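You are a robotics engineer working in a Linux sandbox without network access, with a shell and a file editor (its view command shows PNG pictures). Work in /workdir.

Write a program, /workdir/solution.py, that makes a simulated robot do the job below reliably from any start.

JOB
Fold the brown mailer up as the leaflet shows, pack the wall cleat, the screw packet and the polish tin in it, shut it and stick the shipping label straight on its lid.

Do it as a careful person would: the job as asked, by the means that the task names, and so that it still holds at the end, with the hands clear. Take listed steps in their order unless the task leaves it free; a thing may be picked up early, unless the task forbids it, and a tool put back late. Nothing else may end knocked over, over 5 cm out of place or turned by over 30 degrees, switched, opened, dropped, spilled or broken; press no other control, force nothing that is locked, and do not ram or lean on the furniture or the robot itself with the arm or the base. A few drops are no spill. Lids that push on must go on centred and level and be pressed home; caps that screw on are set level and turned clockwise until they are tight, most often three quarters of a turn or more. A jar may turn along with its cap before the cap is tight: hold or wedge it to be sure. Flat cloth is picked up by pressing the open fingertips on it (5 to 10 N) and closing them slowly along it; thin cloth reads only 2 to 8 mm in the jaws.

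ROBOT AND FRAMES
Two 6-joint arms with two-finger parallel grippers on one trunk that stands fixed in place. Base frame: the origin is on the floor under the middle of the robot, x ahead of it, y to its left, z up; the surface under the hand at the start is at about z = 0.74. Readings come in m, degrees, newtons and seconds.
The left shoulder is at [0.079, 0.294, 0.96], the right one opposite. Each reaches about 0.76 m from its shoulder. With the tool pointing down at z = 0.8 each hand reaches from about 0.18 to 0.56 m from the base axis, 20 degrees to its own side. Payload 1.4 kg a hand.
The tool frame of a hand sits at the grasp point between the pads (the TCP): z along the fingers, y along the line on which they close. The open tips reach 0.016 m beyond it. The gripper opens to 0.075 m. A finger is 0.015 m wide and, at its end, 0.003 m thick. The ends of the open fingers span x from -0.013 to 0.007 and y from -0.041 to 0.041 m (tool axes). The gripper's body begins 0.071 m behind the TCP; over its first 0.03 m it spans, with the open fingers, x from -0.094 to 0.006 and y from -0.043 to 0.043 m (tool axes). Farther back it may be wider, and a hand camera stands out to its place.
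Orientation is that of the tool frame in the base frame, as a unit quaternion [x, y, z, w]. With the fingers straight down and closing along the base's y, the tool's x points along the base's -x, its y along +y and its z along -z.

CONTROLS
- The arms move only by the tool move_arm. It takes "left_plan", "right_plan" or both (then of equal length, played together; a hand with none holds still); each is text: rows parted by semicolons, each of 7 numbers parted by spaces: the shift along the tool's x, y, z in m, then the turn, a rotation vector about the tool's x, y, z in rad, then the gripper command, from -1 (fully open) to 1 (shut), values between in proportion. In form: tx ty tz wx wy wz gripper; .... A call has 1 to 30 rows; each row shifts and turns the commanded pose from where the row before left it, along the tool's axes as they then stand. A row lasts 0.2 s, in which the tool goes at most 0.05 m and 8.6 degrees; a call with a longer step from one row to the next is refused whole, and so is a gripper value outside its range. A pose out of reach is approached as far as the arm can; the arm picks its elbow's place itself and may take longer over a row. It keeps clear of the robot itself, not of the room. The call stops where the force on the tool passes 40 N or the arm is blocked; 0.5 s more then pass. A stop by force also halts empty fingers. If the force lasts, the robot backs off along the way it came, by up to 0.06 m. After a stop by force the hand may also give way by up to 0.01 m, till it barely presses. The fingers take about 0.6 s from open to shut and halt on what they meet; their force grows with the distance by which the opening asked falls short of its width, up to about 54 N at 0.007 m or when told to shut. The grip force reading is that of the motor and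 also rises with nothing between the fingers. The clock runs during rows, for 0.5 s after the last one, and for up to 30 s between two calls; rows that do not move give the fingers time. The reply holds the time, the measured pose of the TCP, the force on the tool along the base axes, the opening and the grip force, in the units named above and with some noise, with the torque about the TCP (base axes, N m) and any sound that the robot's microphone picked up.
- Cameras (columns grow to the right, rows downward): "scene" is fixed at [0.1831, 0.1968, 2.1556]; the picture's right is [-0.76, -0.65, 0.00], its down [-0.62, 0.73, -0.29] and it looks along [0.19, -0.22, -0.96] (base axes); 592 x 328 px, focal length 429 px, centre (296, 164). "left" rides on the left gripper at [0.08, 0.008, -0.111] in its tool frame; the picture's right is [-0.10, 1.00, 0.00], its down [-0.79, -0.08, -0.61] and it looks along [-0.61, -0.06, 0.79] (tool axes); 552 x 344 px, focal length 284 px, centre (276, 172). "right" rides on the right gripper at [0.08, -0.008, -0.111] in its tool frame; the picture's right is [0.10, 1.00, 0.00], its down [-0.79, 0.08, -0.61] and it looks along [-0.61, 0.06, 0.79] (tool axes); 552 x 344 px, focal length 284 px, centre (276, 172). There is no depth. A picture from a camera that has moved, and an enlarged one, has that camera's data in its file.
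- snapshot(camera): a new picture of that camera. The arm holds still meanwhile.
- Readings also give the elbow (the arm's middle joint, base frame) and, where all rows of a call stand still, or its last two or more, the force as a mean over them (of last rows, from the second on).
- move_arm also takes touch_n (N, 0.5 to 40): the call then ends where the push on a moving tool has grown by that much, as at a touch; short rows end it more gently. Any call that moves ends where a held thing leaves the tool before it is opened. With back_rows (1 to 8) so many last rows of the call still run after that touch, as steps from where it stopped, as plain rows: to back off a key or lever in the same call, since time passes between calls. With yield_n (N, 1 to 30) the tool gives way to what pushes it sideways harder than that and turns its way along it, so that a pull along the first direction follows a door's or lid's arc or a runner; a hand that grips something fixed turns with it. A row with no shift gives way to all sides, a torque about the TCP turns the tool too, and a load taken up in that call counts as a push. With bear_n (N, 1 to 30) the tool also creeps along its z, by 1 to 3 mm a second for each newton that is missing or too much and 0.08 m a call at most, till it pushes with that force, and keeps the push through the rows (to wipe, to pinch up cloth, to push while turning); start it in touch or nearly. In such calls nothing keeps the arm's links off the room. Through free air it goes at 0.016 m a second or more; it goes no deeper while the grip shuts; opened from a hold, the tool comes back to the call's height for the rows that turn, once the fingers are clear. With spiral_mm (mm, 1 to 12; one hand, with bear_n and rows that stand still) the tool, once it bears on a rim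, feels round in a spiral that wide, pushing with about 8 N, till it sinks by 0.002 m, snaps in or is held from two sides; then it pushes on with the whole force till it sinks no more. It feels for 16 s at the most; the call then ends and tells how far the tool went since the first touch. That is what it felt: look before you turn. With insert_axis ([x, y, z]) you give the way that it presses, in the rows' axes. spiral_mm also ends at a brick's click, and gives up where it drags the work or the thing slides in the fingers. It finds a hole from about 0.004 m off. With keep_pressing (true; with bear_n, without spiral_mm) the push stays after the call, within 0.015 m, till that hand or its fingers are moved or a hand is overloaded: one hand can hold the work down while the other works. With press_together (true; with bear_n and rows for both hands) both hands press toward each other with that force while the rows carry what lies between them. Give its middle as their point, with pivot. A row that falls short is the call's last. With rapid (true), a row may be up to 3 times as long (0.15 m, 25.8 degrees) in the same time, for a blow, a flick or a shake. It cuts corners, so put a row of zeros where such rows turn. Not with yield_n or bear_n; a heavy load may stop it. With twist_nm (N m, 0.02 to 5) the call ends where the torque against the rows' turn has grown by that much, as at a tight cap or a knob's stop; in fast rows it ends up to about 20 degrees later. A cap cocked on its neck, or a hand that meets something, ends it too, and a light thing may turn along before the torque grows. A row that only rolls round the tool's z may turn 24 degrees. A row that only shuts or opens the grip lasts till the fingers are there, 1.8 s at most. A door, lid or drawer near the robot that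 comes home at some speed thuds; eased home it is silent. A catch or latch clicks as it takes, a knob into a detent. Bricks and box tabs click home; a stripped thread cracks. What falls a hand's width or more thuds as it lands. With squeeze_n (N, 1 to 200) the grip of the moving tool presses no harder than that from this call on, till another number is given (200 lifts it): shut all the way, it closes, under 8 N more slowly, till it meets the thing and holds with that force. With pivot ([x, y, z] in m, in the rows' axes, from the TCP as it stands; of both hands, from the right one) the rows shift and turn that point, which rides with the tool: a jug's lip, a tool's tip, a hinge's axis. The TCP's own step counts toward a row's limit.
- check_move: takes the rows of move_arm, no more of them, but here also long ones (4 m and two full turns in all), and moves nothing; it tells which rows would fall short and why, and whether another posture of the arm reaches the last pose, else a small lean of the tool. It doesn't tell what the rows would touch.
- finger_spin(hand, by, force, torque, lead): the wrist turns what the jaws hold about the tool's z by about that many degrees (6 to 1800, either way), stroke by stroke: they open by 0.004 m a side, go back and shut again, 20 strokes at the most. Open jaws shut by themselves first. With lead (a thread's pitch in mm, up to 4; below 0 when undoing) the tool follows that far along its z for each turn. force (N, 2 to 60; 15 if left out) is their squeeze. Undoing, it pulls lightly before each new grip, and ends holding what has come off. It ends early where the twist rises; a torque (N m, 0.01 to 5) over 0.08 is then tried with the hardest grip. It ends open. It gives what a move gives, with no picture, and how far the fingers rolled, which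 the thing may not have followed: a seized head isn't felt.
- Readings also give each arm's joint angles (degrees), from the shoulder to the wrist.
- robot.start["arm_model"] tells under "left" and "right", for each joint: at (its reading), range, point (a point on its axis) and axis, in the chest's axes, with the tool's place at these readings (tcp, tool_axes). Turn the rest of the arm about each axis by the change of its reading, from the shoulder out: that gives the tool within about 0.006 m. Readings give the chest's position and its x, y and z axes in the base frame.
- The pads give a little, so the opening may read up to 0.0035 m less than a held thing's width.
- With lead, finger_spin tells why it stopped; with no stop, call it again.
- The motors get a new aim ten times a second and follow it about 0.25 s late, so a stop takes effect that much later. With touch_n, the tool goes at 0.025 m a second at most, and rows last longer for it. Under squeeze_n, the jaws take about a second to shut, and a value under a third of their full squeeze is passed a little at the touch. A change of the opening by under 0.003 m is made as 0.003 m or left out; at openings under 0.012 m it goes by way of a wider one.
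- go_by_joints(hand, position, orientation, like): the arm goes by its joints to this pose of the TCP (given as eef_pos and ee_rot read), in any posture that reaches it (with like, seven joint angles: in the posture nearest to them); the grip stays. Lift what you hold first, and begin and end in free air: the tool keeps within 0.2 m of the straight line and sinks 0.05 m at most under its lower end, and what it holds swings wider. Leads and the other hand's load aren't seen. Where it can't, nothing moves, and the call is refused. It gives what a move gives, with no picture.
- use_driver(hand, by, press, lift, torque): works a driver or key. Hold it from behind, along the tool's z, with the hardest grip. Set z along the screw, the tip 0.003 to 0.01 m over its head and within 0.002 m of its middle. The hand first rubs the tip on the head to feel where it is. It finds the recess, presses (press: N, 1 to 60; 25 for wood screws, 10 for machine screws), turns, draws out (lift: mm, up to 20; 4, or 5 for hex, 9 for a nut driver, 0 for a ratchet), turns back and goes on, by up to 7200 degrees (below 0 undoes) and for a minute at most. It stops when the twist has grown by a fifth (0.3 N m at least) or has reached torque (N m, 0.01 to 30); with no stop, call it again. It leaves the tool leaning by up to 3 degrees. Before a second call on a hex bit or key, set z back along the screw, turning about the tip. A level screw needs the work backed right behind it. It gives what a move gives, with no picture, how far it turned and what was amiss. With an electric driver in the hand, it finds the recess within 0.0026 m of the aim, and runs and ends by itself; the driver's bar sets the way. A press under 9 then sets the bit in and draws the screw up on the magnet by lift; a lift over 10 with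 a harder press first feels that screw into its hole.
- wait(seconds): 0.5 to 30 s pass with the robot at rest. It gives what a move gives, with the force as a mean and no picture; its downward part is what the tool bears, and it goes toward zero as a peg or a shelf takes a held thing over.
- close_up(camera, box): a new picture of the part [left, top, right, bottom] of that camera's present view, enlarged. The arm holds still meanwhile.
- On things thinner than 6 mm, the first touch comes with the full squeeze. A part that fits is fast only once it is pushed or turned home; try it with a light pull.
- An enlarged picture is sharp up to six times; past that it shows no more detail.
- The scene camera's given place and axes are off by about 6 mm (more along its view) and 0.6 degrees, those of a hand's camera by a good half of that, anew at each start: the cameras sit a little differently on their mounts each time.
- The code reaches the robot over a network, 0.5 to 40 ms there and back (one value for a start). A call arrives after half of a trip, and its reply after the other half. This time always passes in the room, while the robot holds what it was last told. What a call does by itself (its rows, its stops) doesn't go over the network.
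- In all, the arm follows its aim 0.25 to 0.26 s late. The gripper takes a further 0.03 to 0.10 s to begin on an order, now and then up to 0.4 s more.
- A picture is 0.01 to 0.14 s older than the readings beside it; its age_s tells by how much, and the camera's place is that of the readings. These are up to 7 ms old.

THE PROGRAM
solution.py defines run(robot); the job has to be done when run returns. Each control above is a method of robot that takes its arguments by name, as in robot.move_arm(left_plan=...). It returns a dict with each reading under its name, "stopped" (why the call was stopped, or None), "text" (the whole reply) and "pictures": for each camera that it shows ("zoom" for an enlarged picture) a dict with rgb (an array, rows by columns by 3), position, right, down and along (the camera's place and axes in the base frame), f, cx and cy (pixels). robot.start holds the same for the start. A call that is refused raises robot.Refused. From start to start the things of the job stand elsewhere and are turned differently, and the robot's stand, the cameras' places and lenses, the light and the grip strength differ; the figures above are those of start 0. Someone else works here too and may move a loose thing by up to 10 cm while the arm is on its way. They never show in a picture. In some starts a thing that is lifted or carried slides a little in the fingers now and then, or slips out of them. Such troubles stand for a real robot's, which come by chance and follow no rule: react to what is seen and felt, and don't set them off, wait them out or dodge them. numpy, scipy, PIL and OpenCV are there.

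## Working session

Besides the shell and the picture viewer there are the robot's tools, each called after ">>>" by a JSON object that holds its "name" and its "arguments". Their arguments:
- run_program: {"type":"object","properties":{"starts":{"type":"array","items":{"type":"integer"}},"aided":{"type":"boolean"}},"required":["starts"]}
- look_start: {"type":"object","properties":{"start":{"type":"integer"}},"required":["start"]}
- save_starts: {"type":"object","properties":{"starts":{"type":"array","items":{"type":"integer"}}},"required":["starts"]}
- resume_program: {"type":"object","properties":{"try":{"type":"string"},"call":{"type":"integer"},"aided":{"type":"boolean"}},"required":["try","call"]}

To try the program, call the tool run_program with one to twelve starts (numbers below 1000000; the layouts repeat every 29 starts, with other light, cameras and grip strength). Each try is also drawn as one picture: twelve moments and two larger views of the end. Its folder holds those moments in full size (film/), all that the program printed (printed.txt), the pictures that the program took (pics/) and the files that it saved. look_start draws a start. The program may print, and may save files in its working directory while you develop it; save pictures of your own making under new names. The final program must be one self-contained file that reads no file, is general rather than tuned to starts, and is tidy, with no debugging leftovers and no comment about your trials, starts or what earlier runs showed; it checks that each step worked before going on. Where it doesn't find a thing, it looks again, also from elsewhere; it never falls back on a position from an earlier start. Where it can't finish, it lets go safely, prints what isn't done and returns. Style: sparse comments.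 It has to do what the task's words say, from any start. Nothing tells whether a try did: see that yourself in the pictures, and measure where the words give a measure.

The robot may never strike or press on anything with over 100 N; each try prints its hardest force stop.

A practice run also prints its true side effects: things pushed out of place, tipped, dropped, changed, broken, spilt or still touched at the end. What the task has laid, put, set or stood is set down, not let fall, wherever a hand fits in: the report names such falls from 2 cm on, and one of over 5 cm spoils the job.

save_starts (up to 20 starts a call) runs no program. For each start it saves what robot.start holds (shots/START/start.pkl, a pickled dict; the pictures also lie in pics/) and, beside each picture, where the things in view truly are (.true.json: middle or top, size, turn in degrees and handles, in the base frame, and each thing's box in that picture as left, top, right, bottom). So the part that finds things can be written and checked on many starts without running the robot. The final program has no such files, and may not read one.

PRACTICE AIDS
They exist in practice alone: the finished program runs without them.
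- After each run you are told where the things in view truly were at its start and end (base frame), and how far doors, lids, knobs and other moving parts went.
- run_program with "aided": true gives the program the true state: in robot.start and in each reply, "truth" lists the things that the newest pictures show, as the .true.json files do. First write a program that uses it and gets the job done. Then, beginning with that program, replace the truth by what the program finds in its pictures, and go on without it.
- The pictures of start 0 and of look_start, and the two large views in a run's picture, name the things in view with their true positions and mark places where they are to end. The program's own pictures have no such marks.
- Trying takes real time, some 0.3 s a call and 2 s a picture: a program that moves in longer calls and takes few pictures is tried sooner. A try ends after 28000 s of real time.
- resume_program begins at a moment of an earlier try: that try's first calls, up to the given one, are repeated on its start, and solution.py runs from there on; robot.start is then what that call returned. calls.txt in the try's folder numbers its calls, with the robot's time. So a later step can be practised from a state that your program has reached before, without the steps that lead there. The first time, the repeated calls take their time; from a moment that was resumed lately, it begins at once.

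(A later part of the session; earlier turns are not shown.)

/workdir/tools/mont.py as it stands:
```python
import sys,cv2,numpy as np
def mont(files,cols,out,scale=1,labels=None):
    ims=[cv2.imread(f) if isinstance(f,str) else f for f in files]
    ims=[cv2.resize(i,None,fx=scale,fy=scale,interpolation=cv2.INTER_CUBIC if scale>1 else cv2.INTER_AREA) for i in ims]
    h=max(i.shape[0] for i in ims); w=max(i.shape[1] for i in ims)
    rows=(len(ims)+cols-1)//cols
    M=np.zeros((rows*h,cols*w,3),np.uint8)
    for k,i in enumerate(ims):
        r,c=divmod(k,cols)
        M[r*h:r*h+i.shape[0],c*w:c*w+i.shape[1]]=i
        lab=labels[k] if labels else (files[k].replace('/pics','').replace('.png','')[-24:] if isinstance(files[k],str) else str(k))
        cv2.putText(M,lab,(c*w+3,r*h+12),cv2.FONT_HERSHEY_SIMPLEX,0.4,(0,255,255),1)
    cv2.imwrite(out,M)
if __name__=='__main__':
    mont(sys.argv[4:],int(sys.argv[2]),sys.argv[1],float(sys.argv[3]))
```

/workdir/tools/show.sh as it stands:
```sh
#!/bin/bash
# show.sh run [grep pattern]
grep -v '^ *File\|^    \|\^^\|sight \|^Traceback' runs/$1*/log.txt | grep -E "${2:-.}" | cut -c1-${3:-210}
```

```bash
cd /workdir && cat src/g_fold.py
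```

```text
# ---------------------------------------------------------------- folding

SETTING = 9  # seconds that a crease is held for it to keep most of its fold


class Side:
    """One hand's view of the mailer, in mm: u points from the middle to the hand's side, y to the lid, z up."""

    def __init__(self, rig, mailer, hand):
        self.rig, self.mailer, self.hand, self.s = rig, mailer, hand, -SIDE[hand]

    def at(self, u, y, z, panel='floor'):
        return self.mailer.at(self.s * u, y, z, panel)

    def facing(self, inward=0, away=0, yaw=0):
        """Hand axes: the fingers point inward and away by these angles; at yaw 0 they close along u."""
        R = turn(EY, self.s * inward) @ turn(EX, away) @ turn(EZ, self.s * yaw) @ axes(-EZ, -EY)
        return self.mailer.place[:3, :3] @ R

    def tip(self, R, u, y, z, out=0):
        """The pose with the fingertips' middle, or the point out mm toward the outer finger, at a place."""
        return tool(R, self.at(u, y, z), TIP + EY * SIDE[self.hand] * out * MM)

    def go(self, *path, **options):
        self.rig.go(self.hand, *path, **options)

    def outward(self):
        """The fingertips' u."""
        return self.s * apply(inv(self.mailer.place) @ self.rig.where(self.hand), TIP)[0] / MM


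def hold_down(side, R, u, y, z=2, force=16):
    rig, hand = side.rig, side.hand
    side.go((side.tip(R, u + 8, y + 6, 93 + z), 0), side.tip(R, u, y + 6, 40 + z), rest=1)
    T = side.tip(R, u, y, z)
    side.go(side.tip(R, u, y, 12 + z), T, step=0.012, rest=1)
    asked = force - 5
    for _ in range(3):
        side.go(rig.arm[hand].pushing(T, -EZ * asked), step=0.004, rest=2)
        missing = force + 2 - rig.force(hand)[2]
        if abs(missing) < 3:
            break
        asked += 0.7 * missing
    dbg('held', side)


class Flap:
    """A panel that lies flat, worked by one hand's outer finger. r is measured outward from its hinge."""

    def __init__(self, side, hinge, out, length, push=8):
        self.side, self.hinge, self.out, self.length, self.push = side, vec(*hinge), vec(*out), length, push
        self.yaw = 97  # the tip's lower corner leads

    def finger(self, r, z, lean, jaw, push=(0, 0)):
        side = self.side
        if self.out[0]:
            R, offset = side.facing(lean), jaw / 2
        else:
            R, offset = side.facing(10, lean, self.yaw), -jaw / 2
        T = side.tip(R, *(self.hinge + r * self.out), z, offset)
        force = side.mailer.way(*(-push[0] * self.out * (side.s, 1)), push[1])
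        return side.rig.arm[side.hand].pushing(T, force), jaw * MM

    def beyond(self):
        """How far outside the free edge the outer finger stands (mm)."""
        side = self.side
        off = apply(side.rig.where(side.hand), TIP) - apply(self.finger(self.length, 0, 12, 60)[0], TIP)
        return off @ side.mailer.way(*(self.out * (side.s, 1))) / MM

    def catch(self, low, tries=1):
        """Lifts the free edge with the finger's pad, far enough for it to stay off the table."""
        side, L = self.side, self.length
        side.go(self.finger(L + 7, 40, 12, 60), rest=1)
        side.go(self.finger(L + 7, 4, 12, 60), step=0.012)
        for left in range(tries)[::-1]:
            side.go(self.finger(L + 7, low, 12, 60), step=0.008, rest=1)
            dbg('down', side)
            side.go(self.finger(L, low, 12, 60, (self.push, 0)), step=0.01, rest=min(left, 2))
            dbg_note('beyond', low, self.beyond(), side.rig.force(side.hand))
            if not left or -10 < self.beyond() < 0.5:
                break
            if self.beyond() > 0:  # the table's edge is in the way
                low += 1.3
            else:
                side.go(self.finger(L - 5, 6, 12, 60), self.finger(L + 7, 6, 12, 60), step=0.01)
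                low -= 2.5
        side.go(self.finger(L, low + 20, 12, 60, (self.push, 0)), step=0.001)
        dbg('edge', side)
        side.go(*[self.finger(L * cosd(a), L * sind(a) - 4, 12, np.interp(a, (30, 60), (60, 36)),
                              (np.interp(a, (10, 50), (self.push, 4)), 0)) for a in range(20, 71, 10)], step=0.006)
        dbg('lifted', side)
        side.go(self.finger(L - 5, L - 5, 12, 50), step=0.015)

    def sweep(self, end, grasp=15):
        """Gets a finger under the lifted edge and carries it on round the hinge."""
        self.yaw, path = 88, []
        self.side.go(self.finger(self.length + 12, 45, 12, 60), self.finger(self.length + 8, 4, 12, 60), step=0.015, rest=1)
        dbg('out', self.side)
        for a in np.linspace(20, end, 13):
            lean, jaw = np.interp(a, (20, 80), (12, 36)), np.interp(a, (30, 70), (60, 34))
            slope = max(a, 90 - lean)
            r, z = self.length * vec(cosd(a), sind(a)) - grasp * vec(cosd(slope), sind(slope))
            down = max(a - 80, 0)
            path.append(self.finger(r, max(z, 4), lean, jaw, 4 * vec(cosd(down), -sind(down))))
        self.side.go(*path, step=0.008, rest=1)
        dbg('swept', self.side)

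    def flatten(self):
        r = 22 - self.length
        self.side.go(self.finger(r, 16, 36, 34, (1, -5)), self.finger(r, 9, 36, 34, (0, -12)), step=0.008, rest=2)
        dbg('flat', self.side)
        self.side.go(self.finger(r + 3, 22, 36, 34))

    def leave(self):
        r = 22 - self.length
        self.side.go(self.finger(r + 20, 55, 36, 34), self.finger(r + 55, 90, 25, 34), step=0.02)
        dbg('free', self.side)


def lift_off(side):
    """Takes a holding finger off the floor, away from the front wall."""
    T = side.rig.where(side.hand)
    side.go(*[shifted(T, side.mailer.way(0, y, z) * MM) for y, z in ((0, 10), (12, 20), (14, 60), (10, 110))],
            step=0.015)
    side.go(parked(side.hand))


def withdraw(rig, *hands):
    rig.move({hand: [shifted(rig.goal(hand), EZ * 0.07), parked(hand)] for hand in hands})


def crease_back_ear(rig, mailer, hand):
    side, other = Side(rig, mailer, hand), Side(rig, mailer, OTHER[hand])
    hold_down(other, other.facing(20, 10), 42, 96)
    ear = Flap(side, (100.4, 96), (1, 0), 61)
    ear.catch(-8)
    ear.sweep(140)
    ear.flatten()
    ear.leave()
    withdraw(rig, *HANDS)


def on_ear(side, wall, pitch, spot, dz=0):
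    """The pose that holds the standing back ear at a spot (mm along the wall, mm off it)."""
    y, z = turn(EZ, wall)[:2, :2] @ spot
    return side.tip(side.facing(0, pitch), 100, 65.6 + y, 1.5 + z + dz)


def expect_layers(side, layers, what):
    if not -2 < side.rig.width(side.hand) / MM - 3 * layers < 3:
        raise Trouble(f'the {side.hand} hand has not got {what}')


def pinch_ear(side, wall, spot, pitch=0):
    side.go((on_ear(side, wall, pitch, spot, 55), 0.035), rest=1)
    side.go(on_ear(side, wall, pitch, spot), step=0.02, rest=1)
    side.go((on_ear(side, wall, pitch, spot), 0), rest=4)
    expect_layers(side, 1, 'the back ear')


def swing_back_wall(side, taken, start, end, spot, pitch=0):
    """Swings the wall by its ear, which was taken at some angle; the hand rises where it bears too hard."""
    def held(wall, rise):
        return on_ear(side, wall, pitch + wall - taken, spot, rise - 2.5 * np.clip((wall - taken) / 20, 0, 1))

    rise = (side.rig.goal(side.hand) - held(start, 0))[2, 3] / MM
    for leg in np.array_split(np.linspace(start, end, 9)[1:], 1 + int(max(end - start, 0) / 14)):
        side.go(*[held(wall, rise) for wall in leg], step=0.008, rest=1)
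        rise += max(side.rig.force(side.hand)[2] - 14, 0) / 4
        dbg('swing%d' % leg[-1], side)


def let_go(side, jaw=0.025, back=0.07):
    T = side.rig.goal(side.hand)
    side.go((T, jaw), rest=2)
    side.go(shifted(T, -T[:3, 2] * back), step=0.025)


def slide(rig, mailer, place, *hands):
    shift = place @ inv(mailer.place)
    rig.move({hand: [shift @ rig.goal(hand)] for hand in hands}, step=0.012, swing=3, rest=1)
    mailer.place = place


def crease_back_wall(rig, mailer, place):
    """Also draws the blank to a place while both hands hold it."""
    right, left = Side(rig, mailer, 'right'), Side(rig, mailer, 'left')
    start, pitch = mailer.angles['back'], np.interp(mailer.place[0, 3], (0.275, 0.33), (-22, 0))
    pinch_ear(right, start, (11, 40), pitch)
    swing_back_wall(right, start, start, 48, (11, 40), pitch)
    pinch_ear(left, 48, (30, 38))
    slide(rig, mailer, place @ pose(None, vec(-6, -19, 0) * MM), *HANDS)  # the swings push the blank on by this much
    let_go(right)
    right.go(parked('right'))
    swing_back_wall(left, 48, 48, 94, (30, 38))
    rig.pause(SETTING)
    dbg('94', left)
    swing_back_wall(left, 48, 94, 50, (30, 38))
    let_go(left)
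    left.go(parked('left'))


def ease_front_wall(rig, mailer):
    """Raises the floor from the held front wall, so that the wall then stands off the table."""
    right, left = Side(rig, mailer, 'right'), Side(rig, mailer, 'left')
    back = mailer.angles['back']

    def swing(*angles):
        places = [about(mailer.at(0, -65.6, 1.5), mailer.way(1, 0), a) @ mailer.place for a in angles]
        left.go(*[on_ear(Side(rig, Mailer(place), 'left'), back - 0.4 * a, -0.4 * a, (30, 38))
                  for place, a in zip(places, angles)], step=0.01, rest=1)
        dbg('tilt%d' % angles[-1], left)

    R = right.facing(18, 12, 88)
    hold_down(right, R, 62, -84, z=5)
    pinch_ear(left, back, (30, 38))
    swing(10, 20, 30, 40, 50, 58)
    rig.pause(SETTING)
    swing(50, 40, 30)
    right.go(right.tip(R, 62, -85, 15), right.tip(R, 66, -95, 55), right.tip(R, 80, -95, 100), step=0.015)
    swing(20, 10, 0)
    let_go(left)
    rig.move({hand: [parked(hand)] for hand in HANDS})


def crease_front_wall(rig, mailer, push):
    side, other = Side(rig, mailer, 'right'), Side(rig, mailer, 'left')
    hold_down(other, other.facing(24, -7, 78), 35, 38, force=21)
    wall = Flap(side, (28, -65.6), (0, -1), 68.7, push)
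    if push:
        wall.catch(-3.5, 7)
    else:
        side.go(side.tip(side.facing(10, 12, 88), 28, -110, 90))
    wall.sweep(147)
    rig.pause(SETTING)
    dbg('set', side)
    wall.leave()
    withdraw(rig, *HANDS)


def crease_front_ear(rig, mailer, hand):
    side, other = Side(rig, mailer, hand), Side(rig, mailer, OTHER[hand])
    hold_down(other, other.facing(8, 5), 50, -57)  # this finger also backs the wall
    frame = mailer.folded({'front': 89}).frames()['front']
    R = frame[:3, :3] @ turn(EZ, side.s * 20) @ axes(EY, side.s * EX)

    def jaws(u, far, near, y=-103, push=(0, 0)):
        T = tool(R, apply(frame, vec(side.s * u, y, (far + near) / 2) * MM))
        return rig.arm[hand].pushing(T, frame[:3, :3] @ vec(side.s * push[0], 0, push[1])), (far - near) * MM

    side.go(jaws(150, -22, -42, -150), rest=1)
    side.go(jaws(150, -22, -42), step=0.02, rest=1)
    dbg('behind', side)
    side.go(jaws(151, 12, -20, push=(0, 2)), jaws(139, 28, -22, push=(-1.5, 1)), jaws(120, 38, -22, push=(-2.5, 0)), step=0.008, rest=1)
    dbg('90', side)
    side.go(jaws(102, 42, -14, push=(-2.5, 0)), jaws(88, 38, -4, push=(-2, 0)), jaws(80, 28, 0, push=(-1.5, 0)), jaws(72, 20, 0), step=0.008, rest=1)
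    dbg('150', side)
    side.go(jaws(72, 4, 4), rest=5, squeeze_n=18)
    dbg('shut', side)
    expect_layers(side, 2.3, 'the front ear flat on its wall')
    side.go(jaws(72, 22, 0), rest=1, squeeze_n=200)
    dbg('open', side)
    side.go(jaws(76, 34, 0, -120), jaws(90, 36, -2, -145), jaws(120, 40, -10, -165), step=0.012)
    dbg('free', side)
    side.go(parked(hand))
    lift_off(other)


def roll_side_wall(rig, mailer, hand):
    side, other = Side(rig, mailer, hand), Side(rig, mailer, OTHER[hand])
    level = rig.goal(other.hand)

    def far(u, z, lean, away, jaw=0, push=(0, 0)):
        T = side.tip(side.facing(lean, away), u, -8, z, -jaw / 2)
        return rig.arm[hand].pushing(T, mailer.way(side.s * push[0], 0, push[1])), jaw * MM

    def spot(outer, inner, d=50):
        half = (outer + inner) / 2
        return (vec(103.3, 1.5) + 69.1 * vec(cosd(outer), sind(outer)) + 6.7 * vec(cosd(half), sind(half))
                + d * vec(cosd(inner), sind(inner)) + 4 * vec(sind(inner), -cosd(inner)))

    side.go(far(262, 90, 32, 10))
    for tilt in (9, 12, 15):  # the other hand tips the blank, so that the finger gets under its edge
        side.go(far(264, 10, 32, 10), step=0.02)
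        other.go(about(other.at(103, 0, 0), mailer.way(0, other.s), tilt) @ level, swing=2, rest=1)
        dbg('tilted', side)
        side.go(far(231, 10, 32, 10), step=0.01, rest=1)
        dbg('under', side)
        if side.outward() < 236.5:
            break
    other.go(level, swing=2, rest=1)

    def rolled(outer, inner, d, lean, away, jaw, force=2):
        return far(*spot(outer, inner, d), lean, away, jaw, force * vec(-sind(inner), min(cosd(inner), 0)))

    side.go(far(218, 28, 32, 12, push=(-1, 0)), rolled(35, 60, 48, 32, 16, 20), rolled(55, 80, 42, 32, 20, 40),
            rolled(75, 102, 38, 28, 25, 60), rolled(92, 125, 38, 22, 27, 72), step=0.008, rest=1)
    dbg('90', side)
    side.go(rolled(92, 150, 38, 16, 27, 72, 3), rolled(92, 170, 38, 13, 27, 72, 3), step=0.008, rest=1)
    dbg('168', side)
    side.go(rolled(90, 190, 38, 10, 27, 66, 4), rolled(90, 210, 42, 5, 27, 58, 4), rolled(90, 228, 50, 0, 27, 52, 4),
            step=0.008, rest=1)
    dbg('228', side)
    side.go(far(75, 26, 0, 27, 42), far(88, 24, 0, 27, 22), step=0.008, rest=1)
    dbg('250', side)


def latch_wall(side, is_latched):
    """Squeezes a rolled wall and draws its inner layer down until the tabs click home; keeps hold of it."""
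    rig, R = side.rig, side.facing(0, 27)
    for z, squeeze in ((27, 12), (32, 12), (36, 15), (32, 18), (36, 18), (28, 18), (36, 18)):
        side.go((side.tip(R, 99, -8, z), 0.022), step=0.008, rest=1)
        side.go((side.tip(R, 105, -8, z), 0.022), (side.tip(R, 100, -8, z), 0), rest=5, squeeze_n=200)
        dbg('shut', side)
        if rig.width(side.hand) < 0.006:
            raise Trouble(f'the {side.hand} wall has not rolled over')
        if rig.width(side.hand) < 0.012:
            side.go(side.tip(R, 100, -8, z), rest=1, squeeze_n=squeeze)
            for low in (z - 7, z - 12, 11):
                if is_latched() or rig.force(side.hand)[2] > 27:
                    break
                side.go(side.tip(R, 100, -8, low), step=0.002, rest=2)
                dbg('drag', side)
        if is_latched():
            side.go(shifted(rig.where(side.hand), EZ * MM), rest=2, squeeze_n=200)
            return
        side.go((rig.goal(side.hand), 0.022), rest=2)
    raise Trouble(f'the tabs of the {side.hand} wall do not click home')


def is_rolled(side):
    """Whether the table shows where a side wall would lie."""
    points = np.array([side.at(u, y, 10) for u in (140, 152, 164) for y in (-40, -15, 10)])
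    return card_evidence(side.rig.zoom(points, 0.1), points).mean() < 0


def astride(side, panel, u, y, far, near, lean, push=(0, 0)):
    """Pose and jaw width for fingers that lie along a standing panel, far and near mm inside of its outer face."""
    frame = side.mailer.frames()[panel]
    down = 1 if panel == 'front' else -1
    R = frame[:3, :3] @ turn(EZ, side.s * down * lean) @ axes(down * EY, side.s * EX)
    T = tool(R, apply(frame, vec(side.s * u, y, (far + near) / 2) * MM))
    return side.rig.arm[side.hand].pushing(T, frame[:3, :3] @ vec(side.s * push[0], 0, push[1])), (far - near) * MM


def crease_wing(rig, mailer, hand):
    side, other = Side(rig, mailer, hand), Side(rig, mailer, OTHER[hand])
    other.go(astride(other, 'lid', 120, 335, 24, -21, 50))
    other.go(astride(other, 'lid', 55, 280, 24, -21, 50), step=0.02, rest=1)
    other.go(astride(other, 'lid', 55, 280, 1.5, 1.5, 50), rest=4)
    dbg('held', other)
    expect_layers(other, 1, 'the lid')

    def jaws(u, far, near, y=205, push=(0, 0)):
        return astride(side, 'lid', u, y, far, near, 60, push)

    side.go(jaws(190, -15, -35, 240))
    side.go(jaws(140, -15, -35), step=0.02, rest=1)
    dbg('behind', side)
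    side.go(jaws(141, 12, -20, push=(0, 2)), jaws(131, 28, -18, push=(-1.5, 1)), jaws(112, 38, -14, push=(-2.5, 0)), step=0.008, rest=1)
    dbg('90', side)
    side.go(jaws(94, 42, -6, push=(-3, 0)), jaws(80, 38, -2, push=(-2.5, 0)), jaws(72, 28, -2, push=(-1.5, 0)), jaws(62, 20, -2), step=0.008, rest=1)
    dbg('150', side)
    side.go(jaws(62, 4, 4), rest=8, squeeze_n=25)
    dbg('shut', side)
    expect_layers(side, 2, 'the wing flat on the lid')
    side.go(jaws(62, 24, -4), rest=1, squeeze_n=200)
    side.go(jaws(80, 42, -6), jaws(105, 48, -8, 215), jaws(160, 48, -8, 245), step=0.012)
    dbg('free', side)
    side.go(parked(hand))
    let_go(other, 0.04, 0.085)
    other.go(parked(other.hand))


def straddle_wall(side):
    R = side.facing(0, 27)
    side.go((side.tip(R, 100, -40, 110), 0.04))
    side.go(side.tip(R, 100, -8, 35), step=0.02, rest=1)


def grip_wall(side):
    straddle_wall(side)
    side.go((side.rig.goal(side.hand), 0), rest=4)
    expect_layers(side, 3, 'the side wall')
```

```bash
cd /workdir && cat src/h_pack.py src/f_plan.py
```

```text
# ---------------------------------------------------------------- sliding, carrying and packing

SURE = 0.75  # how well a shape must fit for an item to count as found
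BERTHS = {'wall cleat': (0, 36, 90, 21), 'screw packet': (-44, -14, 90, 0), 'polish tin': (38, -25, 0, 0)}
# notches in the blank's right edge: where a fingertip comes down beside one, and where it sits in it (mm)
NOTCHES = {'front': ((176, -82), (166, -71)), 'back': ((176, 82), (166, 71)),
           'wing': ((142, 149), (114, 139)), 'tuck': ((108, 272), (97, 260))}
# notches of opposite edges, and with a penalty of the same edge, that leave the blank no way out
OPPOSED = (('wing', 'wing'), ('front', 'back'), ('front', 'wing'), ('front', 'tuck'), ('wing', 'tuck'))
ALONGSIDE = (('front', 'wing'), ('front', 'tuck'))


def following(rig, hand, points, mailer=None, leans=(15, 3, 27)):
    """The longest run of poses, all leaning alike, that sets a hand's shut fingertips on these points; and its merit."""
    points = list(itertools.takewhile(lambda point: point[0] > rig.bench.front + 0.015, points))
    best = ([], -1)
    for yaw, lean in itertools.product((-20, -50, 10, -80), leans):
        poses = [tool(leaning(SIDE[hand] * yaw, lean), point + EZ * CORNER[0] * sind(lean)) for point in points]
        rooms = list(itertools.takewhile(lambda room: room > 7, (rig.ease(hand, T, mailer, 0) for T in poses)))
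        merit = min(rooms + [36]) / 12 - abs(lean - 15) / 20 if rooms else -1
        if len(rooms) + merit > len(best[0]) + best[1]:
            best = (poses[:len(rooms)], merit)
    return best


def shove(rig, paths, mailer=None, force=4):
    """Bears on what is under the fingertips at the start of their paths and draws them along; two hands also press together."""
    def dragging(hand, k):
        A, B = paths[hand][k - 1:k + 1]
        way = unit(B[:3, 3] - A[:3, 3] - EZ * 0.2 * MM)
        push = force * (0.9 * way - EZ)
        if len(paths) == 2 and k < len(paths[hand]) - 1:
            push += 1.5 * unit(paths[OTHER[hand]][k][:3, 3] - B[:3, 3])
        return shifted(rig.arm[hand].pushing(shifted(B, way * 5 * MM), push, CORNER), EZ * extra[hand][2])

    extra = {}
    for hand, path in paths.items():
        travel(rig, hand, shifted(path[0], EZ * 0.04), mailer, 0)
        extra[hand] = settle(rig, hand, shifted(path[0], EZ * 0.008), 0)
    bear_down(rig, {hand: path[0] for hand, path in paths.items()}, extra, force)
    dbg_note('shove', len(paths['left']), *[((apply(rig.where(h), TIP) - apply(p[0], TIP)) * 1000, rig.force(h), round(np.degrees(np.arccos(-p[0][2, 2]))), extra[h] * 1000) for h, p in paths.items()])
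    rig.move({hand: [dragging(hand, k) for k in range(1, len(path))] for hand, path in paths.items()}, step=0.011, rest=1)
    dbg_note('  end', *[((apply(rig.where(h), TIP) - apply(p[-1], TIP)) * 1000, rig.force(h)) for h, p in paths.items()])
    rig.move({hand: [shifted(rig.where(hand), EZ * 0.06)] for hand in paths}, step=0.015)
    for hand in paths:
        travel(rig, hand, parked(hand), mailer, JAW)


def steer_blank(rig, route):
    """Sets a fingertip of each hand in a notch of the flat blank and slides it along as much of a route as they can follow."""
    def spot(notch, k):
        return np.r_[vec(*NOTCHES[notch[0]][k]) * (notch[1], 1), 0] * MM

    runs = {(hand, notch): following(rig, hand, [apply(route[0], spot(notch, 0))] + [apply(T, spot(notch, 1)) for T in route],
                                     leans=(15, 3, 27, 39))
            for hand in HANDS for notch in itertools.product(NOTCHES, (1, -1))}
    pairs = [(((a, s), (b, s * flip))[::order], cost) for names, flip, cost in ((OPPOSED, -1, 0), (ALONGSIDE, 1, 6))
             for a, b in names for s in (1, -1) for order in (1, -1)]
    best = (-np.inf, None)
    for notches, cost in pairs:
        paths, merits = zip(*[runs[pick] for pick in zip(HANDS, notches)])
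        stages = list(itertools.takewhile(lambda poses: apart(rig, *poses) > 30, zip(*paths)))
        if len(stages) > 2 and len(stages) + min(merits) - cost > best[0]:
            best = (len(stages) + min(merits) - cost, (notches, stages))
    if best[1] is None:
        raise Trouble('the hands do not reach the blank to slide it')
    notches, stages = best[1]
    end = route[len(stages) - 2]
    dbg_note('steer', notches, len(stages) - 1, len(route), end[:2, 3] * 1000, heading(end))
    shove(rig, {hand: [*path, shifted(path[-1], end[:3, :3] @ (spot(notch, 0) - spot(notch, 1)))]
                for hand, path, notch in zip(HANDS, zip(*stages), notches)})


def draw_blank(rig, mailer, place):
    """Slides the blank by the ear of its raised back wall."""
    side = Side(rig, mailer, 'left')
    pinch_ear(side, mailer.angles['back'], (30, 38))
    slide(rig, mailer, place, 'left')
    let_go(side)
    side.go(parked('left'))


def between(start, end):
    count = 3 + int(norm(gap(start, end) * (1, 1, 0, 0, 0, 0.1)) / 0.015)
    return [blend(start, end, t) for t in np.linspace(0, 1, count)]


def push_box(rig, mailer, place):
    """Clamps the shut box between the fingertips of both hands and slides it to a place."""
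    def clamp(*stages, **options):
        def on(side, u, z, force=0):
            T = side.tip(side.facing(18, 28 if side.hand == 'right' else 8), u, 0, z)
            return rig.arm[side.hand].pushing(T, side.mailer.way(-side.s * force, 0)), 0

        rig.move({hand: [on(Side(rig, Mailer(at), hand), *stage) for at, *stage in stages] for hand in HANDS}, **options)
        dbg_note('clamp', *[(tipat(rig, Mailer(stages[-1][0]), h), rig.force(h)) for h in HANDS])

    start = mailer.place
    clamp((start, 150, 110), (start, 125, 38), rest=1)
    clamp((start, 108, 38), (start, 108, 38, 7), step=0.006, rest=2)
    clamp(*[(at, 108, 38, 7) for at in between(start, place)], step=0.01, swing=3, rest=2)
    clamp((place, 125, 38), (place, 150, 110), step=0.015)
    rig.move({hand: [(parked(hand), JAW)] for hand in HANDS})


def move_box(rig, mailer, place):
    side = Side(rig, mailer, 'right')
    grip_wall(side)
    slide(rig, mailer, place, 'right')
    let_go(side, 0.04, 0.085)
    side.go(parked('right'))


def locate_items(rig, names, mailer):
    """Finds items from above or with the left hand's camera, which moves on while one stays hidden."""
    bench, missing = rig.bench, list(names)
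    for aside in (vec(0, 0, 0), vec(-0.01, -0.14, 0.01), vec(0.07, 0.04, 0), vec(-0.06, 0.02, 0)):
        travel(rig, 'left', shifted(parked('left'), aside), mailer, JAW)
        views = [rig.look('left'), rig.look('scene')]
        for name in list(missing):
            place, fit = max((find_item(view, name, bench) for view in views), key=lambda found: found[1])
            dbg_item(rig, name, place, fit)
            if fit > SURE:
                if norm(place[:3, 3] - bench.sightings.get(name, 0)) > 0.006:  # else a closer look may know better
                    bench.items[name], bench.sightings[name] = place, place[:3, 3]
                missing.remove(name)
        if not missing:
            return
    raise Trouble(f'the {missing[0]} is not to be seen')


def look_closely(rig, name, T, mailer):
    """Looks at an item from above a pose of the left hand, and tells whether it showed."""
    place = rig.bench.items[name]
    views = [shifted(T, EZ * 0.07 + T[:3, 0] * back) for back in (0.025, 0, -0.025)]
    travel(rig, 'left', max(views, key=lambda view: min(rig.arm['left'].room(view), 2)), mailer, JAW)
    seen, fit = find_item(rig.look('left'), name, rig.bench)
    dbg_item(rig, name, seen, fit)
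    if fit > SURE:
        rig.bench.items[name] = seen
        if norm(seen[:3, 3] - place[:3, 3]) > 0.015:
            raise Trouble(f'the {name} is no longer where it was')
    return fit > SURE


def lower_round(rig, name, T, jaw):
    """Brings the open fingers down round an item, stepping aside where one lands on it; returns their shift from T."""
    extra = settle(rig, 'left', shifted(T, EZ * 0.022), jaw, 3 * MM)
    for _ in range(3):
        for height in (12, 7, 3):
            rig.go('left', shifted(T, extra + EZ * height * MM), step=0.006, rest=2)
            dbg_note('  lower', height, (apply(rig.where('left'), TIP) - apply(T, TIP)) * 1000, rig.force('left'), np.cross(T[:3, 1], EZ) @ rig.reply['left_ft_torque'])
            if rig.force('left')[2] > 12:
                break
        else:
            return extra
        blocked = np.sign(np.cross(T[:3, 1], EZ) @ rig.reply['left_ft_torque'])
        rig.go('left', shifted(T, extra + EZ * 0.022), step=0.01)
        extra = extra + T[:3, 1] * blocked * 6 * MM
        rig.go('left', shifted(T, extra + EZ * 0.022), rest=1)
    raise Trouble(f'the fingers do not get down round the {name}')


def pick(rig, name, T, mailer):
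    """Grips an item with the left hand, whose pose T is set right by a last look and returned."""
    width, before = ITEMS[name][0] * MM, rig.bench.items[name]
    if not look_closely(rig, name, T, mailer):
        raise Trouble(f'the {name} does not show from close by')
    place, ground = rig.bench.items[name], Ground(others(rig.bench, name) + lying(mailer))
    twist = 0 if name == 'polish tin' else wrap(heading(place) - heading(before), 180)
    T = tool(turn(EZ, twist) @ T[:3, :3], place[:3, 3] + EZ * MM)
    jaw = min(width + next((play for play in (0.03, 0.025) if grasp_room(rig, name, T, mailer, ground, play) > 20), 0.02), JAW)
    extra = lower_round(rig, name, T, jaw)
    for roll in (0, 4, -4):  # a finger that is off the table slides up the cleat's bevel
        bear_down(rig, {'left': about(apply(T, TIP), T[:3, 0], roll) @ T}, {'left': extra}, 3.5)
        dbg_note('low', (apply(rig.where('left'), TIP) - apply(T, TIP)) * 1000, rig.force('left'))
        if apply(rig.where('left'), TIP)[2] > TABLE + 0.006:
            raise Trouble(f'the fingers do not get down round the {name}')
        rig.go('left', (rig.goal('left'), 0), rest=6, squeeze_n=30)
        dbg_note('held', rig.width('left') * 1000)
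        if not is_held(rig, name):
            break
        if rig.width('left') > width - 3 * MM:
            rig.laden = True
            return T
        rig.go('left', (rig.goal('left'), jaw), rest=3)
    raise Trouble(f'the {name} is not firmly in the fingers')


def is_held(rig, name):
    return rig.grip['left'] == 1 and -8 < rig.width('left') / MM - ITEMS[name][0] < 3


def set_down(rig, name, T, mailer):
    travel(rig, 'left', shifted(T, EZ * 0.035), mailer)
    extra = settle(rig, 'left', shifted(T, EZ * 0.012), 0, 3 * MM)
    rig.go('left', shifted(T, extra + EZ * 2 * MM), step=0.005, rest=1)
    dbg_note('set', (apply(rig.where('left'), TIP) - apply(T, TIP)) * 1000, rig.force('left'))
    rig.laden = False
    rig.go('left', (rig.goal('left'), ITEMS[name][0] * MM + 0.016), rest=3, squeeze_n=200)
    rig.go('left', shifted(T, extra + EZ * 0.06), step=0.015)


def carry(rig, name, grasp, mailer, goal=None):
    """Takes an item to a place on the table or, with no place given, into the box; failing that, back."""
    T = pick(rig, name, grasp[0], mailer)
    try:
        rig.go('left', shifted(T, EZ * 0.01), shifted(T, EZ * 0.035), step=0.012)
        if goal is None:
            put_in(rig, mailer, name, grasp[1])
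        else:
            set_down(rig, name, tool(leaning(heading(goal) - 90, grasp[1]), goal[:3, 3] + EZ * MM), mailer)
    except Trouble:
        if is_held(rig, name):
            rig.go('left', shifted(rig.where('left'), EZ * (0.03 if goal is not None else 0.09)), step=0.015)
            set_down(rig, name, T, mailer)
        raise


def rearrange(rig, mailer, name, grasp, goal):
    """Carries an item to a place or, with no grasp, drags it by some shifts."""
    dbg_note('stage', name, goal[:2, 3] * 1000 if grasp else goal[-1] * 1000)
    if grasp:
        return carry(rig, name, grasp, mailer, goal)
    spots = [vec(0, share * ITEMS[name][1] * MM, THICK) for share in (0, -0.3, 0.3, -0.38, 0.38)]
    for T in [T for spot in spots for T in following(rig, 'left', [apply(rig.bench.items[name], spot)], mailer)[0]][:1]:
        look_closely(rig, name, T, mailer)
    runs = [following(rig, 'left', apply(rig.bench.items[name], spot) + [np.zeros(3), *goal], mailer) for spot in spots]
    path = runs[int(np.argmax([len(path) + merit - 100 * norm(spot[:2]) if len(path) > 1 else -np.inf
                               for (path, merit), spot in zip(runs, spots)]))][0]
    if len(path) < 2:
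        raise Trouble(f'the left hand does not reach the {name}')
    shove(rig, {'left': path}, mailer)


def put_in(rig, mailer, name, lean):
    x, y, yaw, tilt = BERTHS[name]
    level = mailer.place[:3, :3] @ leaning(90 - yaw, lean)
    R = turn(mailer.way(1, 0), tilt) @ level
    width = ITEMS[name][0]

    def raised(z):
        return tool(R, mailer.at(x, y - z * np.tan(np.radians(tilt)), 3 + z + width / 2 * sind(tilt)))

    gate, rim = tool(level, mailer.at(-250, -20, 120)), shifted(raised(105), mailer.way(-70, -10) * MM)
    travel(rig, 'left', gate, mailer)
    rig.go('left', rim, raised(95), step=0.03, rest=1)
    extra = settle(rig, 'left', raised(28), 0)
    rig.go('left', shifted(raised(2), extra), step=0.007, rest=1)
    dbg_note('down', tipat(rig, mailer, 'left'), rig.force('left'), extra * 1000, rig.width('left') * 1000)
    rig.laden = False
    rig.go('left', (shifted(raised(2), extra), (width + 6 + tilt / 4) * MM), rest=3, squeeze_n=200)
    rig.go('left', shifted(raised(25), extra), step=0.01)
    rig.go('left', raised(95), rim, gate, step=0.03)
    travel(rig, 'left', parked('left'), mailer, JAW)


def share_in_box(view, mailer, name):
    """How much of an item's face the camera sees on the box's floor."""
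    step = 2 * MM
    floor = apply(mailer.place, grid((-0.095, -0.062), (0.095, 0.062), step, THICK))
    area = cv2.contourArea(np.float32(item_outline(name)[:, :2]))
    return view.sample(np.float32(item_mask(view, name)), view.project(floor), 0).sum() * step ** 2 / area


def is_packed(rig, mailer, name):
    share = share_in_box(rig.zoom(rim_points(mailer)[RIM_PANEL == 0], 0.04), mailer, name)
    dbg_note('in box', name, round(share, 2))
    return share > 0.3


# ---------------------------------------------------------------- laying out the work

PIVOT = vec(0, 60, 0) * MM  # the flat blank turns about this point in the least room
CARRY_LEANS = (0, 10, 20, 30)
LEANS = {'wall cleat': (8, 16, 24), 'screw packet': (0, 8, 16, 24), 'polish tin': (12, 18)}


class Ground:
    """A map of how far each place on the table is from some outlines."""

    STEP, LOW = 3 * MM, vec(0, -0.8)

    def __init__(self, outlines):
        free = np.ones((500, 340), np.uint8)
        for outline in outlines:
            cv2.fillPoly(free, [np.round((outline[:, :2] - self.LOW) / self.STEP).astype(np.int32)], 0)
        self.map = (cv2.distanceTransform(free, cv2.DIST_L2, 5) - cv2.distanceTransform(1 - free, cv2.DIST_L2, 5)) * self.STEP

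    def room(self, points):
        """The least distance of a set of points, or of each of several sets."""
        cells = (points[..., :2] - self.LOW) / self.STEP
        return map_coordinates(self.map, [cells[..., 1], cells[..., 0]], order=1, mode='nearest').min(-1, initial=1)


def footprint(name, place):
    corners = apply(place, item_outline(name))
    return np.concatenate([np.linspace(a, b, 1 + int(norm(b - a) / 0.012), endpoint=False)
                           for a, b in zip(corners, np.roll(corners, -1, 0))])


def others(bench, name):
    return [footprint(other, place) for other, place in bench.items.items() if other != name]


def lying(mailer):
    return [corners for corners in mailer.corners().values() if corners[:, 2].min() < TABLE + THICK]


class Stations:
    """Where the mailer lies for each stage of the job."""

    def __init__(self, bench):
        feeder = apply(bench.label, flat(np.vstack([FEEDER, rectangle(LABEL)])))[:, 1].max()
        x = max(0.378, bench.front + 0.05)
        y = min(max(0, feeder + 0.275), bench.left - 0.355)
        self.flat = on_table(min(0.352, bench.back - 0.345), y, -90)
        self.folding = on_table(x, y, -90)
        self.last_wall = on_table(x, max(y + 0.06, feeder + 0.375), -90)
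        self.packing = on_table(x - 0.005, max(y - 0.04, feeder + 0.2, -0.11), -70)
        self.shutting = on_table(0.378, min(max(0, feeder + 0.28), bench.left - 0.26), -90)
        self.left_wing = on_table(0.378, min(self.shutting[1, 3], bench.left - 0.32), -90)


def blank_route(bench, start, goal):
    """Places along which the flat blank gets to its goal with the most room."""
    a, b = apply(start, PIVOT), apply(goal, PIVOT)
    shortest = wrap(heading(goal) - heading(start))
    best = (-np.inf, None)
    for angle, x, y, early in itertools.product({shortest, shortest - 360 * np.sign(shortest)}, (0, 0.03, 0.06),
                                                (0, -0.02, 0.02), (0, 0.5, 1)):
        if abs(angle) > 250:
            continue
        via = b + vec(x, y, 0)
        first = np.sign(angle) * min(abs(angle), 50) * early
        stages = [(a, 0), (via, first), (via, angle), (b, angle)]
        route = [start]
        for (p, u), (q, v) in zip(stages, stages[1:]):
            count = int(np.ceil(max(norm(q - p) / 0.02, abs(v - u) / 6)))
            route += [tool(turn(EZ, u + t * (v - u)) @ start[:3, :3], p + t * (q - p), PIVOT)
                      for t in np.linspace(0, 1, count + 1)[1:]]
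        rims = [apply(place, RIM[::3]) for place in route[1:] or route]
        room = min(min(bench.clearance(rim, 0), rim[:, 0].min() - 0.11, bench.left + 0.01 - rim[:, 1].max()) for rim in rims)
        score = 10 * min(room, 0.02) - 0.5 * np.vstack(rims)[:, 1].max() - 0.001 * len(route)
        if score > best[0]:
            best = (score, route)
    return best[1]


def grasp_room(rig, name, T, mailer, ground, play=0.02):
    """How much room the left hand has to come down round an item (mm)."""
    jaw = ITEMS[name][0] * MM + play
    points = rig.arm['left'].spheres(T, jaw)[0]
    crowd = 20 + (ground.room(points[points[:, 2] < TABLE + THICK + 4 * MM]) - 4 * MM) / MM
    return min(rig.ease('left', T, mailer, jaw), rig.ease('left', shifted(T, EZ * 0.07), mailer), 4 * crowd - 60)


def best_grasp(rig, name, place, mailer, leans):
    """The roomiest pose in which the left hand takes an item, with its lean; or None."""
    ground = Ground(others(rig.bench, name) + lying(mailer))
    yaws = range(-105, 106, 15) if name == 'polish tin' else (heading(place) + 90, heading(place) - 90)
    options = [(tool(leaning(yaw, lean), place[:3, 3]), lean) for yaw in yaws for lean in leans]
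    rooms = [min(grasp_room(rig, name, T, mailer, ground), 60) - 0.2 * lean for T, lean in options]
    return options[int(np.argmax(rooms))] if max(rooms) > 12 else None


def drag_path(rig, name, place, mailer):
    """The shortest way along which an item can slide to where the hand can take it: shifts, or None."""
    bench, step, half = rig.bench, 0.01, 30
    shifts = grid((-half * step,) * 2, ((half + 0.5) * step,) * 2, step, 0)
    feet = footprint(name, place) + shifts[:, :, None]
    room = np.min([Ground(others(bench, name) + lying(mailer)).room(feet), bench.left - feet[..., 1].max(-1),
                   feet[..., 0].min(-1) - bench.front], 0)
    least = min(room[half, half] - 2 * MM, 0.01)
    queue, seen = [(0, [(half, half)])], set()
    while queue:
        cost, cells = heapq.heappop(queue)
        here = cells[-1]
        if here in seen:
            continue
        seen.add(here)
        shift = shifts[here]
        if norm(shift) > 0.03 and room[here] > 0.015 and here[0] % 2 == here[1] % 2 == 0 and all(
                best_grasp(rig, name, shifted(place, shift - unit(shift) * lag), mailer, CARRY_LEANS) for lag in (-0.005, 0.01)):
            return [shifts[cell] for cell in cells[:0:-2]][::-1]
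        for move in itertools.product((-1, 0, 1), repeat=2):
            cell = (here[0] + move[0], here[1] + move[1])
            if cell not in seen and 0 <= min(cell) and max(cell) <= 2 * half and room[cell] > least:
                heapq.heappush(queue, (cost + norm(move) * (1 + 200 * max(0.025 - room[cell], 0)), cells + [cell]))
    return None


class Staging:
    """Chooses how to get the items out of the blank's way, to places from where they can be packed."""

    def __init__(self, rig, mailer, box, route=(), stations=()):
        self.rig, self.mailer, self.box = rig, mailer, box
        self.swept, self.work = (Ground([corners for place in places for corners in lying(Mailer(place))])
                                 for places in (route, stations))

    def room(self, foot):
        return min(self.swept.room(foot) - 0.012, self.work.room(foot) - 0.026)

    def suits(self, name, place):
        return self.room(footprint(name, place)) > 0 and best_grasp(self.rig, name, place, self.box, LEANS[name])

    def spot(self, name, lean, before=np.inf):
        """The foremost free place along the table's left edge, or None."""
        bench = self.rig.bench
        ground, spots = Ground(others(bench, name) + lying(self.mailer)), []
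        for x, y, yaw in itertools.product(np.arange(bench.front + 0.03, min(before, 0.62), 0.01),
                                           bench.left - np.arange(0.033, 0.3, 0.01), (0, -30, 30, -60)):
            place = on_table(x, y, yaw + 90)
            foot = footprint(name, place)
            room = min(self.room(foot) - 0.005, ground.room(foot) - 0.014, bench.left - 0.005 - foot[:, 1].max(),
                       foot[:, 0].min() - bench.front - 0.003)
            if room > 0:
                spots.append((x - 0.5 * y + abs(yaw) / 1500 - 2 * min(room, 0.008), yaw, place))
        for _, yaw, place in sorted(spots, key=lambda spot: spot[0]):
            if (grasp_room(self.rig, name, tool(leaning(yaw, lean), place[:3, 3]), self.mailer, ground) > 20
                    and self.suits(name, place)):
                return place
        return None

    def next_move(self):
        """An item with its grasp and the place to carry it to, or with no grasp and the shifts to drag it by."""
        rig, items = self.rig, self.rig.bench.items
        names = sorted(items, key=lambda name: items[name][0, 3])
        amiss = [name for name in names if not self.suits(name, items[name])]
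        grasps = {name: best_grasp(rig, name, items[name], self.mailer, CARRY_LEANS) for name in names}
        for name in sorted(names, key=lambda name: (name not in amiss, bool(grasps[name]))) * bool(amiss):
            if grasps[name]:
                goal = self.spot(name, grasps[name][1], np.inf if name in amiss else items[name][0, 3] - 0.025)
            else:
                goal = drag_path(rig, name, items[name], self.mailer)
            if goal is not None:
                return name, grasps[name], goal
        return None
```

```bash
cd /workdir && ls runs | tail -14 && tools/show.sh 090_start17 'seen|Looking|STOP|CK|beyond' 170 | tail -42; cat tools/lib.py | head -60
```

```text
088_start8
089_start7
090_start11
090_start13
090_start14
090_start15
090_start16
090_start17
090_start18
090_start19
090_start21
090_start4
090_start5
090_start7
[288] beyond -8.5 -18.5 [-10.1  -4.2  -0.5]
[291] beyond -11.0 -20.2 [-11.2  -3.7   2. ]
[294] beyond -13.5 -19.7 [-13.1  -3.9   5.1]
[297] beyond -16.0 -20.5 [-13.1  -5.3   5.9]
  [299] STOPPED stopped in row 5 (right hand): the force on the tool passed its limit at 40 N (the readings are from after the stop); the commanded pose is now the measur
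Looking again, as stopped in row 5 (right hand): the force on the tool passed its limit at 40 N (the readings are from after the stop); the commanded pose is now the meas
[313] seen [ 399.1 -124.5] -82.0 0.53 front=19 | (398 -124 -82 0) back=42 front=83 Rbe=91 Rfe=-6
[326] seen [ 396.3 -128.8] -84.2 0.48 | (394 -128 -85 0) back=42 front=81 Rbe=91 Rfe=-6
[340] seen [ 394.  -130.4] -85.5 0.47 | (392 -129 -86 0) back=42 front=81 Rbe=91 Rfe=-6
[356] seen [ 393.3 -130.4] -85.8 0.47 | (391 -129 -86 0) back=42 front=81 Rbe=91 Rfe=-6
[370] seen [ 392.3 -130.2] -86.2 0.48 | (390 -129 -87 0) back=42 front=81 Rbe=91 Rfe=-6
[379] beyond -3.5 -12.8 [-10.2  -4.2  -0.1]
[382] beyond -6.0 -13.0 [-9.7 -3.5  0.6]
[385] beyond -8.5 -13.3 [-11.   -3.7   1.3]
[388] beyond -11.0 -14.0 [-13.   -2.5   5.6]
[391] beyond -13.5 -14.7 [-14.7  -2.7  11.2]
  [394] STOPPED stopped in row 7 (right hand): the force on the tool passed its limit at 47 N (the readings are from after the stop); the commanded pose is now the measur
Looking again, as stopped in row 7 (right hand): the force on the tool passed its limit at 47 N (the readings are from after the stop); the commanded pose is now the meas
[408] seen [ 399.2 -132.5] -83.7 0.51 front=37 | (398 -132 -84 0) back=42 front=83 Rbe=91 Rfe=-6
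[421] seen [ 398.2 -133.4] -84.3 0.47 | (396 -133 -85 0) back=41 front=83 Rbe=91 Rfe=-6
[434] seen [ 397.  -134.1] -85.1 0.46 | (395 -133 -85 0) back=41 front=83 Rbe=91 Rfe=-6
[448] seen [ 395.7 -138. ] -86.8 0.46 | (393 -137 -87 0) back=41 front=81 Rbe=91 Rfe=-6
[462] seen [ 395.7 -140.1] -87.4 0.46 | (393 -139 -88 0) back=41 front=81 Rbe=91 Rfe=-6
  [470] STOPPED stopped in row 9 (left hand): the force on the tool passed its limit at 40 N (the readings are from after the stop); the commanded pose is now the measure
Looking again, as stopped in row 9 (left hand): the force on the tool passed its limit at 40 N (the readings are from after the stop); the commanded pose is now the measu
  [474] STOPPED stopped in row 5 (left hand): the force on the tool passed its limit at 40 N (the readings are from after the stop); the commanded pose is now the measure
[483] seen [ 408.3 -140.4] -86.5 0.45 front=42 | (407 -140 -87 0) back=40 front=83 Lfe=-6 Rbe=91 Rfe=-6
[498] seen [ 387.1 -125.3] -89.3 0.43 | (384 -124 -90 0) back=40 front=83 Rbe=91 Rfe=-6
[513] seen [ 378.9 -118.4] -89.4 0.41 | (376 -117 -90 0) back=40 front=82 Rbe=91 Rfe=-6
[523] seen [ 377.  -117.6] -89.8 0.58 front=86 | (376 -117 -90 0) back=40 front=95 Rbe=91 Rfe=-41
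  [524] STOPPED stopped in row 8 (right hand): the force on the tool passed its limit at 40 N (the readings are from after the stop); the commanded pose is now the measur
Looking again, as stopped in row 8 (right hand): the force on the tool passed its limit at 40 N (the readings are from after the stop); the commanded pose is now the meas
[531] seen [ 375.5 -121. ] -89.8 0.36 | (375 -120 -90 0) back=40 front=95 Rbe=90 Rfe=-41
  [532] STOPPED stopped in row 8 (right hand): the force on the tool passed its limit at 48 N (the readings are from after the stop); the commanded pose is now the measur
Looking again, as stopped in row 8 (right hand): the force on the tool passed its limit at 48 N (the readings are from after the stop); the commanded pose is now the meas
[539] seen [ 371.5 -124.2] -89.1 0.31 | (368 -123 -90 0) back=39 front=95 Rbe=90 Rfe=-41
  [540] STOPPED stopped in row 8 (right hand): the force on the tool passed its limit at 52 N (the readings are from after the stop); the commanded pose is now the measur
Looking again, as stopped in row 8 (right hand): the force on the tool passed its limit at 52 N (the readings are from after the stop); the commanded pose is now the meas
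[547] seen [ 367.7 -127.8] -89.2 0.30 | (364 -126 -90 0) back=39 front=95 Rbe=90 Rfe=-41
  [548] STOPPED stopped in row 8 (right hand): the force on the tool passed its limit at 40 N (the readings are from after the stop); the commanded pose is now the measur
Looking again, as stopped in row 8 (right hand): the force on the tool passed its limit at 40 N (the readings are from after the stop); the commanded pose is now the meas
[555] seen [ 366.2 -130.3] -89.0 0.29 | (363 -129 -90 0) back=39 front=95 Rbe=90 Rfe=-41
import glob,pickle,json,sys,os
sys.path.insert(0,'/workdir/tools')
for _f in sorted(glob.glob('/workdir/src/[a-w]_*.py'))+['/workdir/src/x_dev.py']:
    exec(compile(open(_f).read(),_f,'exec'))
from mont import mont
def shot(n): return pickle.load(open('/workdir/shots/%d/start.pkl'%n,'rb'))
def truth(n): return {t['name']:t for t in json.load(open(sorted(glob.glob('/workdir/shots/%d/pics/*scene*.true.json'%n))[0]))['things']}
def loadck(f):
    global STATE
    STATE=base64.b64encode(open(f,'rb').read()); return restore(None)
def loadpic(f):
    j=json.load(open(f.replace('.png','.json'))); j['rgb']=cv2.imread(f)[...,::-1].copy(); return j

# ---- offline collision model
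def _seg(a,b,n): return np.linspace(np.array(a,float),np.array(b,float),n)
def _finger():
    P=[]
    for z in list(np.arange(16,-20,-4.0))+list(np.arange(-20,-65,-7.0)):
        xm=np.interp(-z,[-16,-8,0,12,24,35,42,49,54,64],[-6,-12,-22,-34,-46,-58,-68,-82,-94,-94]); t=np.interp(-z,[-16,55],[2.5,20])
        for x in np.linspace(xm,6,max(2,int((6-xm)/10)+1)):
            P+= [(x,0,z),(x,t,z)]
    return np.array(P)
FING=_finger()
BODY=np.array([(x,y,z) for x in np.linspace(-94,6,8) for y in np.linspace(-45,45,7) for z in (-64,-80,-95)]
  +[(-44+30*cosd(a),30*sind(a),z) for a in range(0,360,30) for z in (-105,-125,-145)]
  +[(80+a,b,-111+c) for a in (-15,15) for b in (-21,0,21) for c in (-15,15)]+[(x,y,-111) for x in range(-10,80,12) for y in (-6,6)],float)
def hand_pts(T,w,fingers=True):
    F=[FING*(1,s,1)+(0,s*w*500,0) for s in (-1,1)]
    if fingers=='only': return apply(T,np.vstack(F)*MM)
    if not fingers: F=[f[f[:,2]<-20] for f in F]
    return apply(T,np.vstack(F+[BODY])*MM)
def arm_balls(arm,T):
    q,_=arm.inverse(arm.to_read(T)); _,(s,e,p,w),R4=arm.chain(q)
    C=np.vstack([_seg(e,p,7),_seg(p,w,3),w+R4[:,2]*0.04,w+R4[:,2]*0.075,w-R4[:,2]*0.02]); return C,np.r_[[0.035]*7,[0.038]*3,0.033,0.033,0.03]
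def poly_dist(o,p):
    a,b=o,np.roll(o,-1,0); d=b-a
    t=np.clip(((p[:,None]-a)*d).sum(-1)/(d*d).sum(-1),0,1)
    return np.linalg.norm(p[:,None]-a-t[...,None]*d,axis=-1).min(1)*~inside(o,p)
def panel_gaps(m,P,r=0,names=None):
    fr=m.frames(); out={}
    for n in names or NAMES:
        q=apply(inv(fr[n]),P); out[n]=float((np.hypot(poly_dist(PANELS[n][3],q[:,:2]),q[:,2]-CARD/2)-CARD/2-r).min())*1000
    return out
def body_gap(P,r=0): return float((np.maximum(P[:,0]-0.162,P[:,2]-0.862)-r).min())*1000
def report(arm,T,w,m=None,skip=(),fingers=True):
    H=hand_pts(T,w,fingers); C,r=arm_balls(arm,T)
    o=dict(room=arm.room(arm.to_read(T)),table=min((hand_pts(T,w,False)[:,2]-TABLE).min(),(C[:,2]-r-TABLE).min())*1000,body=min(body_gap(H),body_gap(C[5:],r[5:])))
    if m is not None:
        names=[n for n in NAMES if n not in skip]
        g=panel_gaps(m,H,names=names or ["floor"]); g2=panel_gaps(m,C,r,names=names or ["floor"]); g={k:min(g[k],g2[k]) for k in g}
        k=min(g,key=g.get); o[k]=g[k]
    return o
def fmt(o): return ' '.join('%s=%.0f'%kv for kv in o.items())
def arms_gap(arms,Ts,ws):
    S=[]
    for h in HANDS:
        H=hand_pts(Ts[h],ws[h]); C,r=arm_balls(arms[h],Ts[h]); S.append((np.vstack([H,C]),np.r_[np.zeros(len(H)),r]))
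    from scipy.spatial.distance import cdist
    return float((cdist(S[0][0],S[1][0])-S[0][1][:,None]-S[1][1]).min())*1000
def draw(m,hands,eye,at,arms=None,f=700,size=(460,360),label=''):
```

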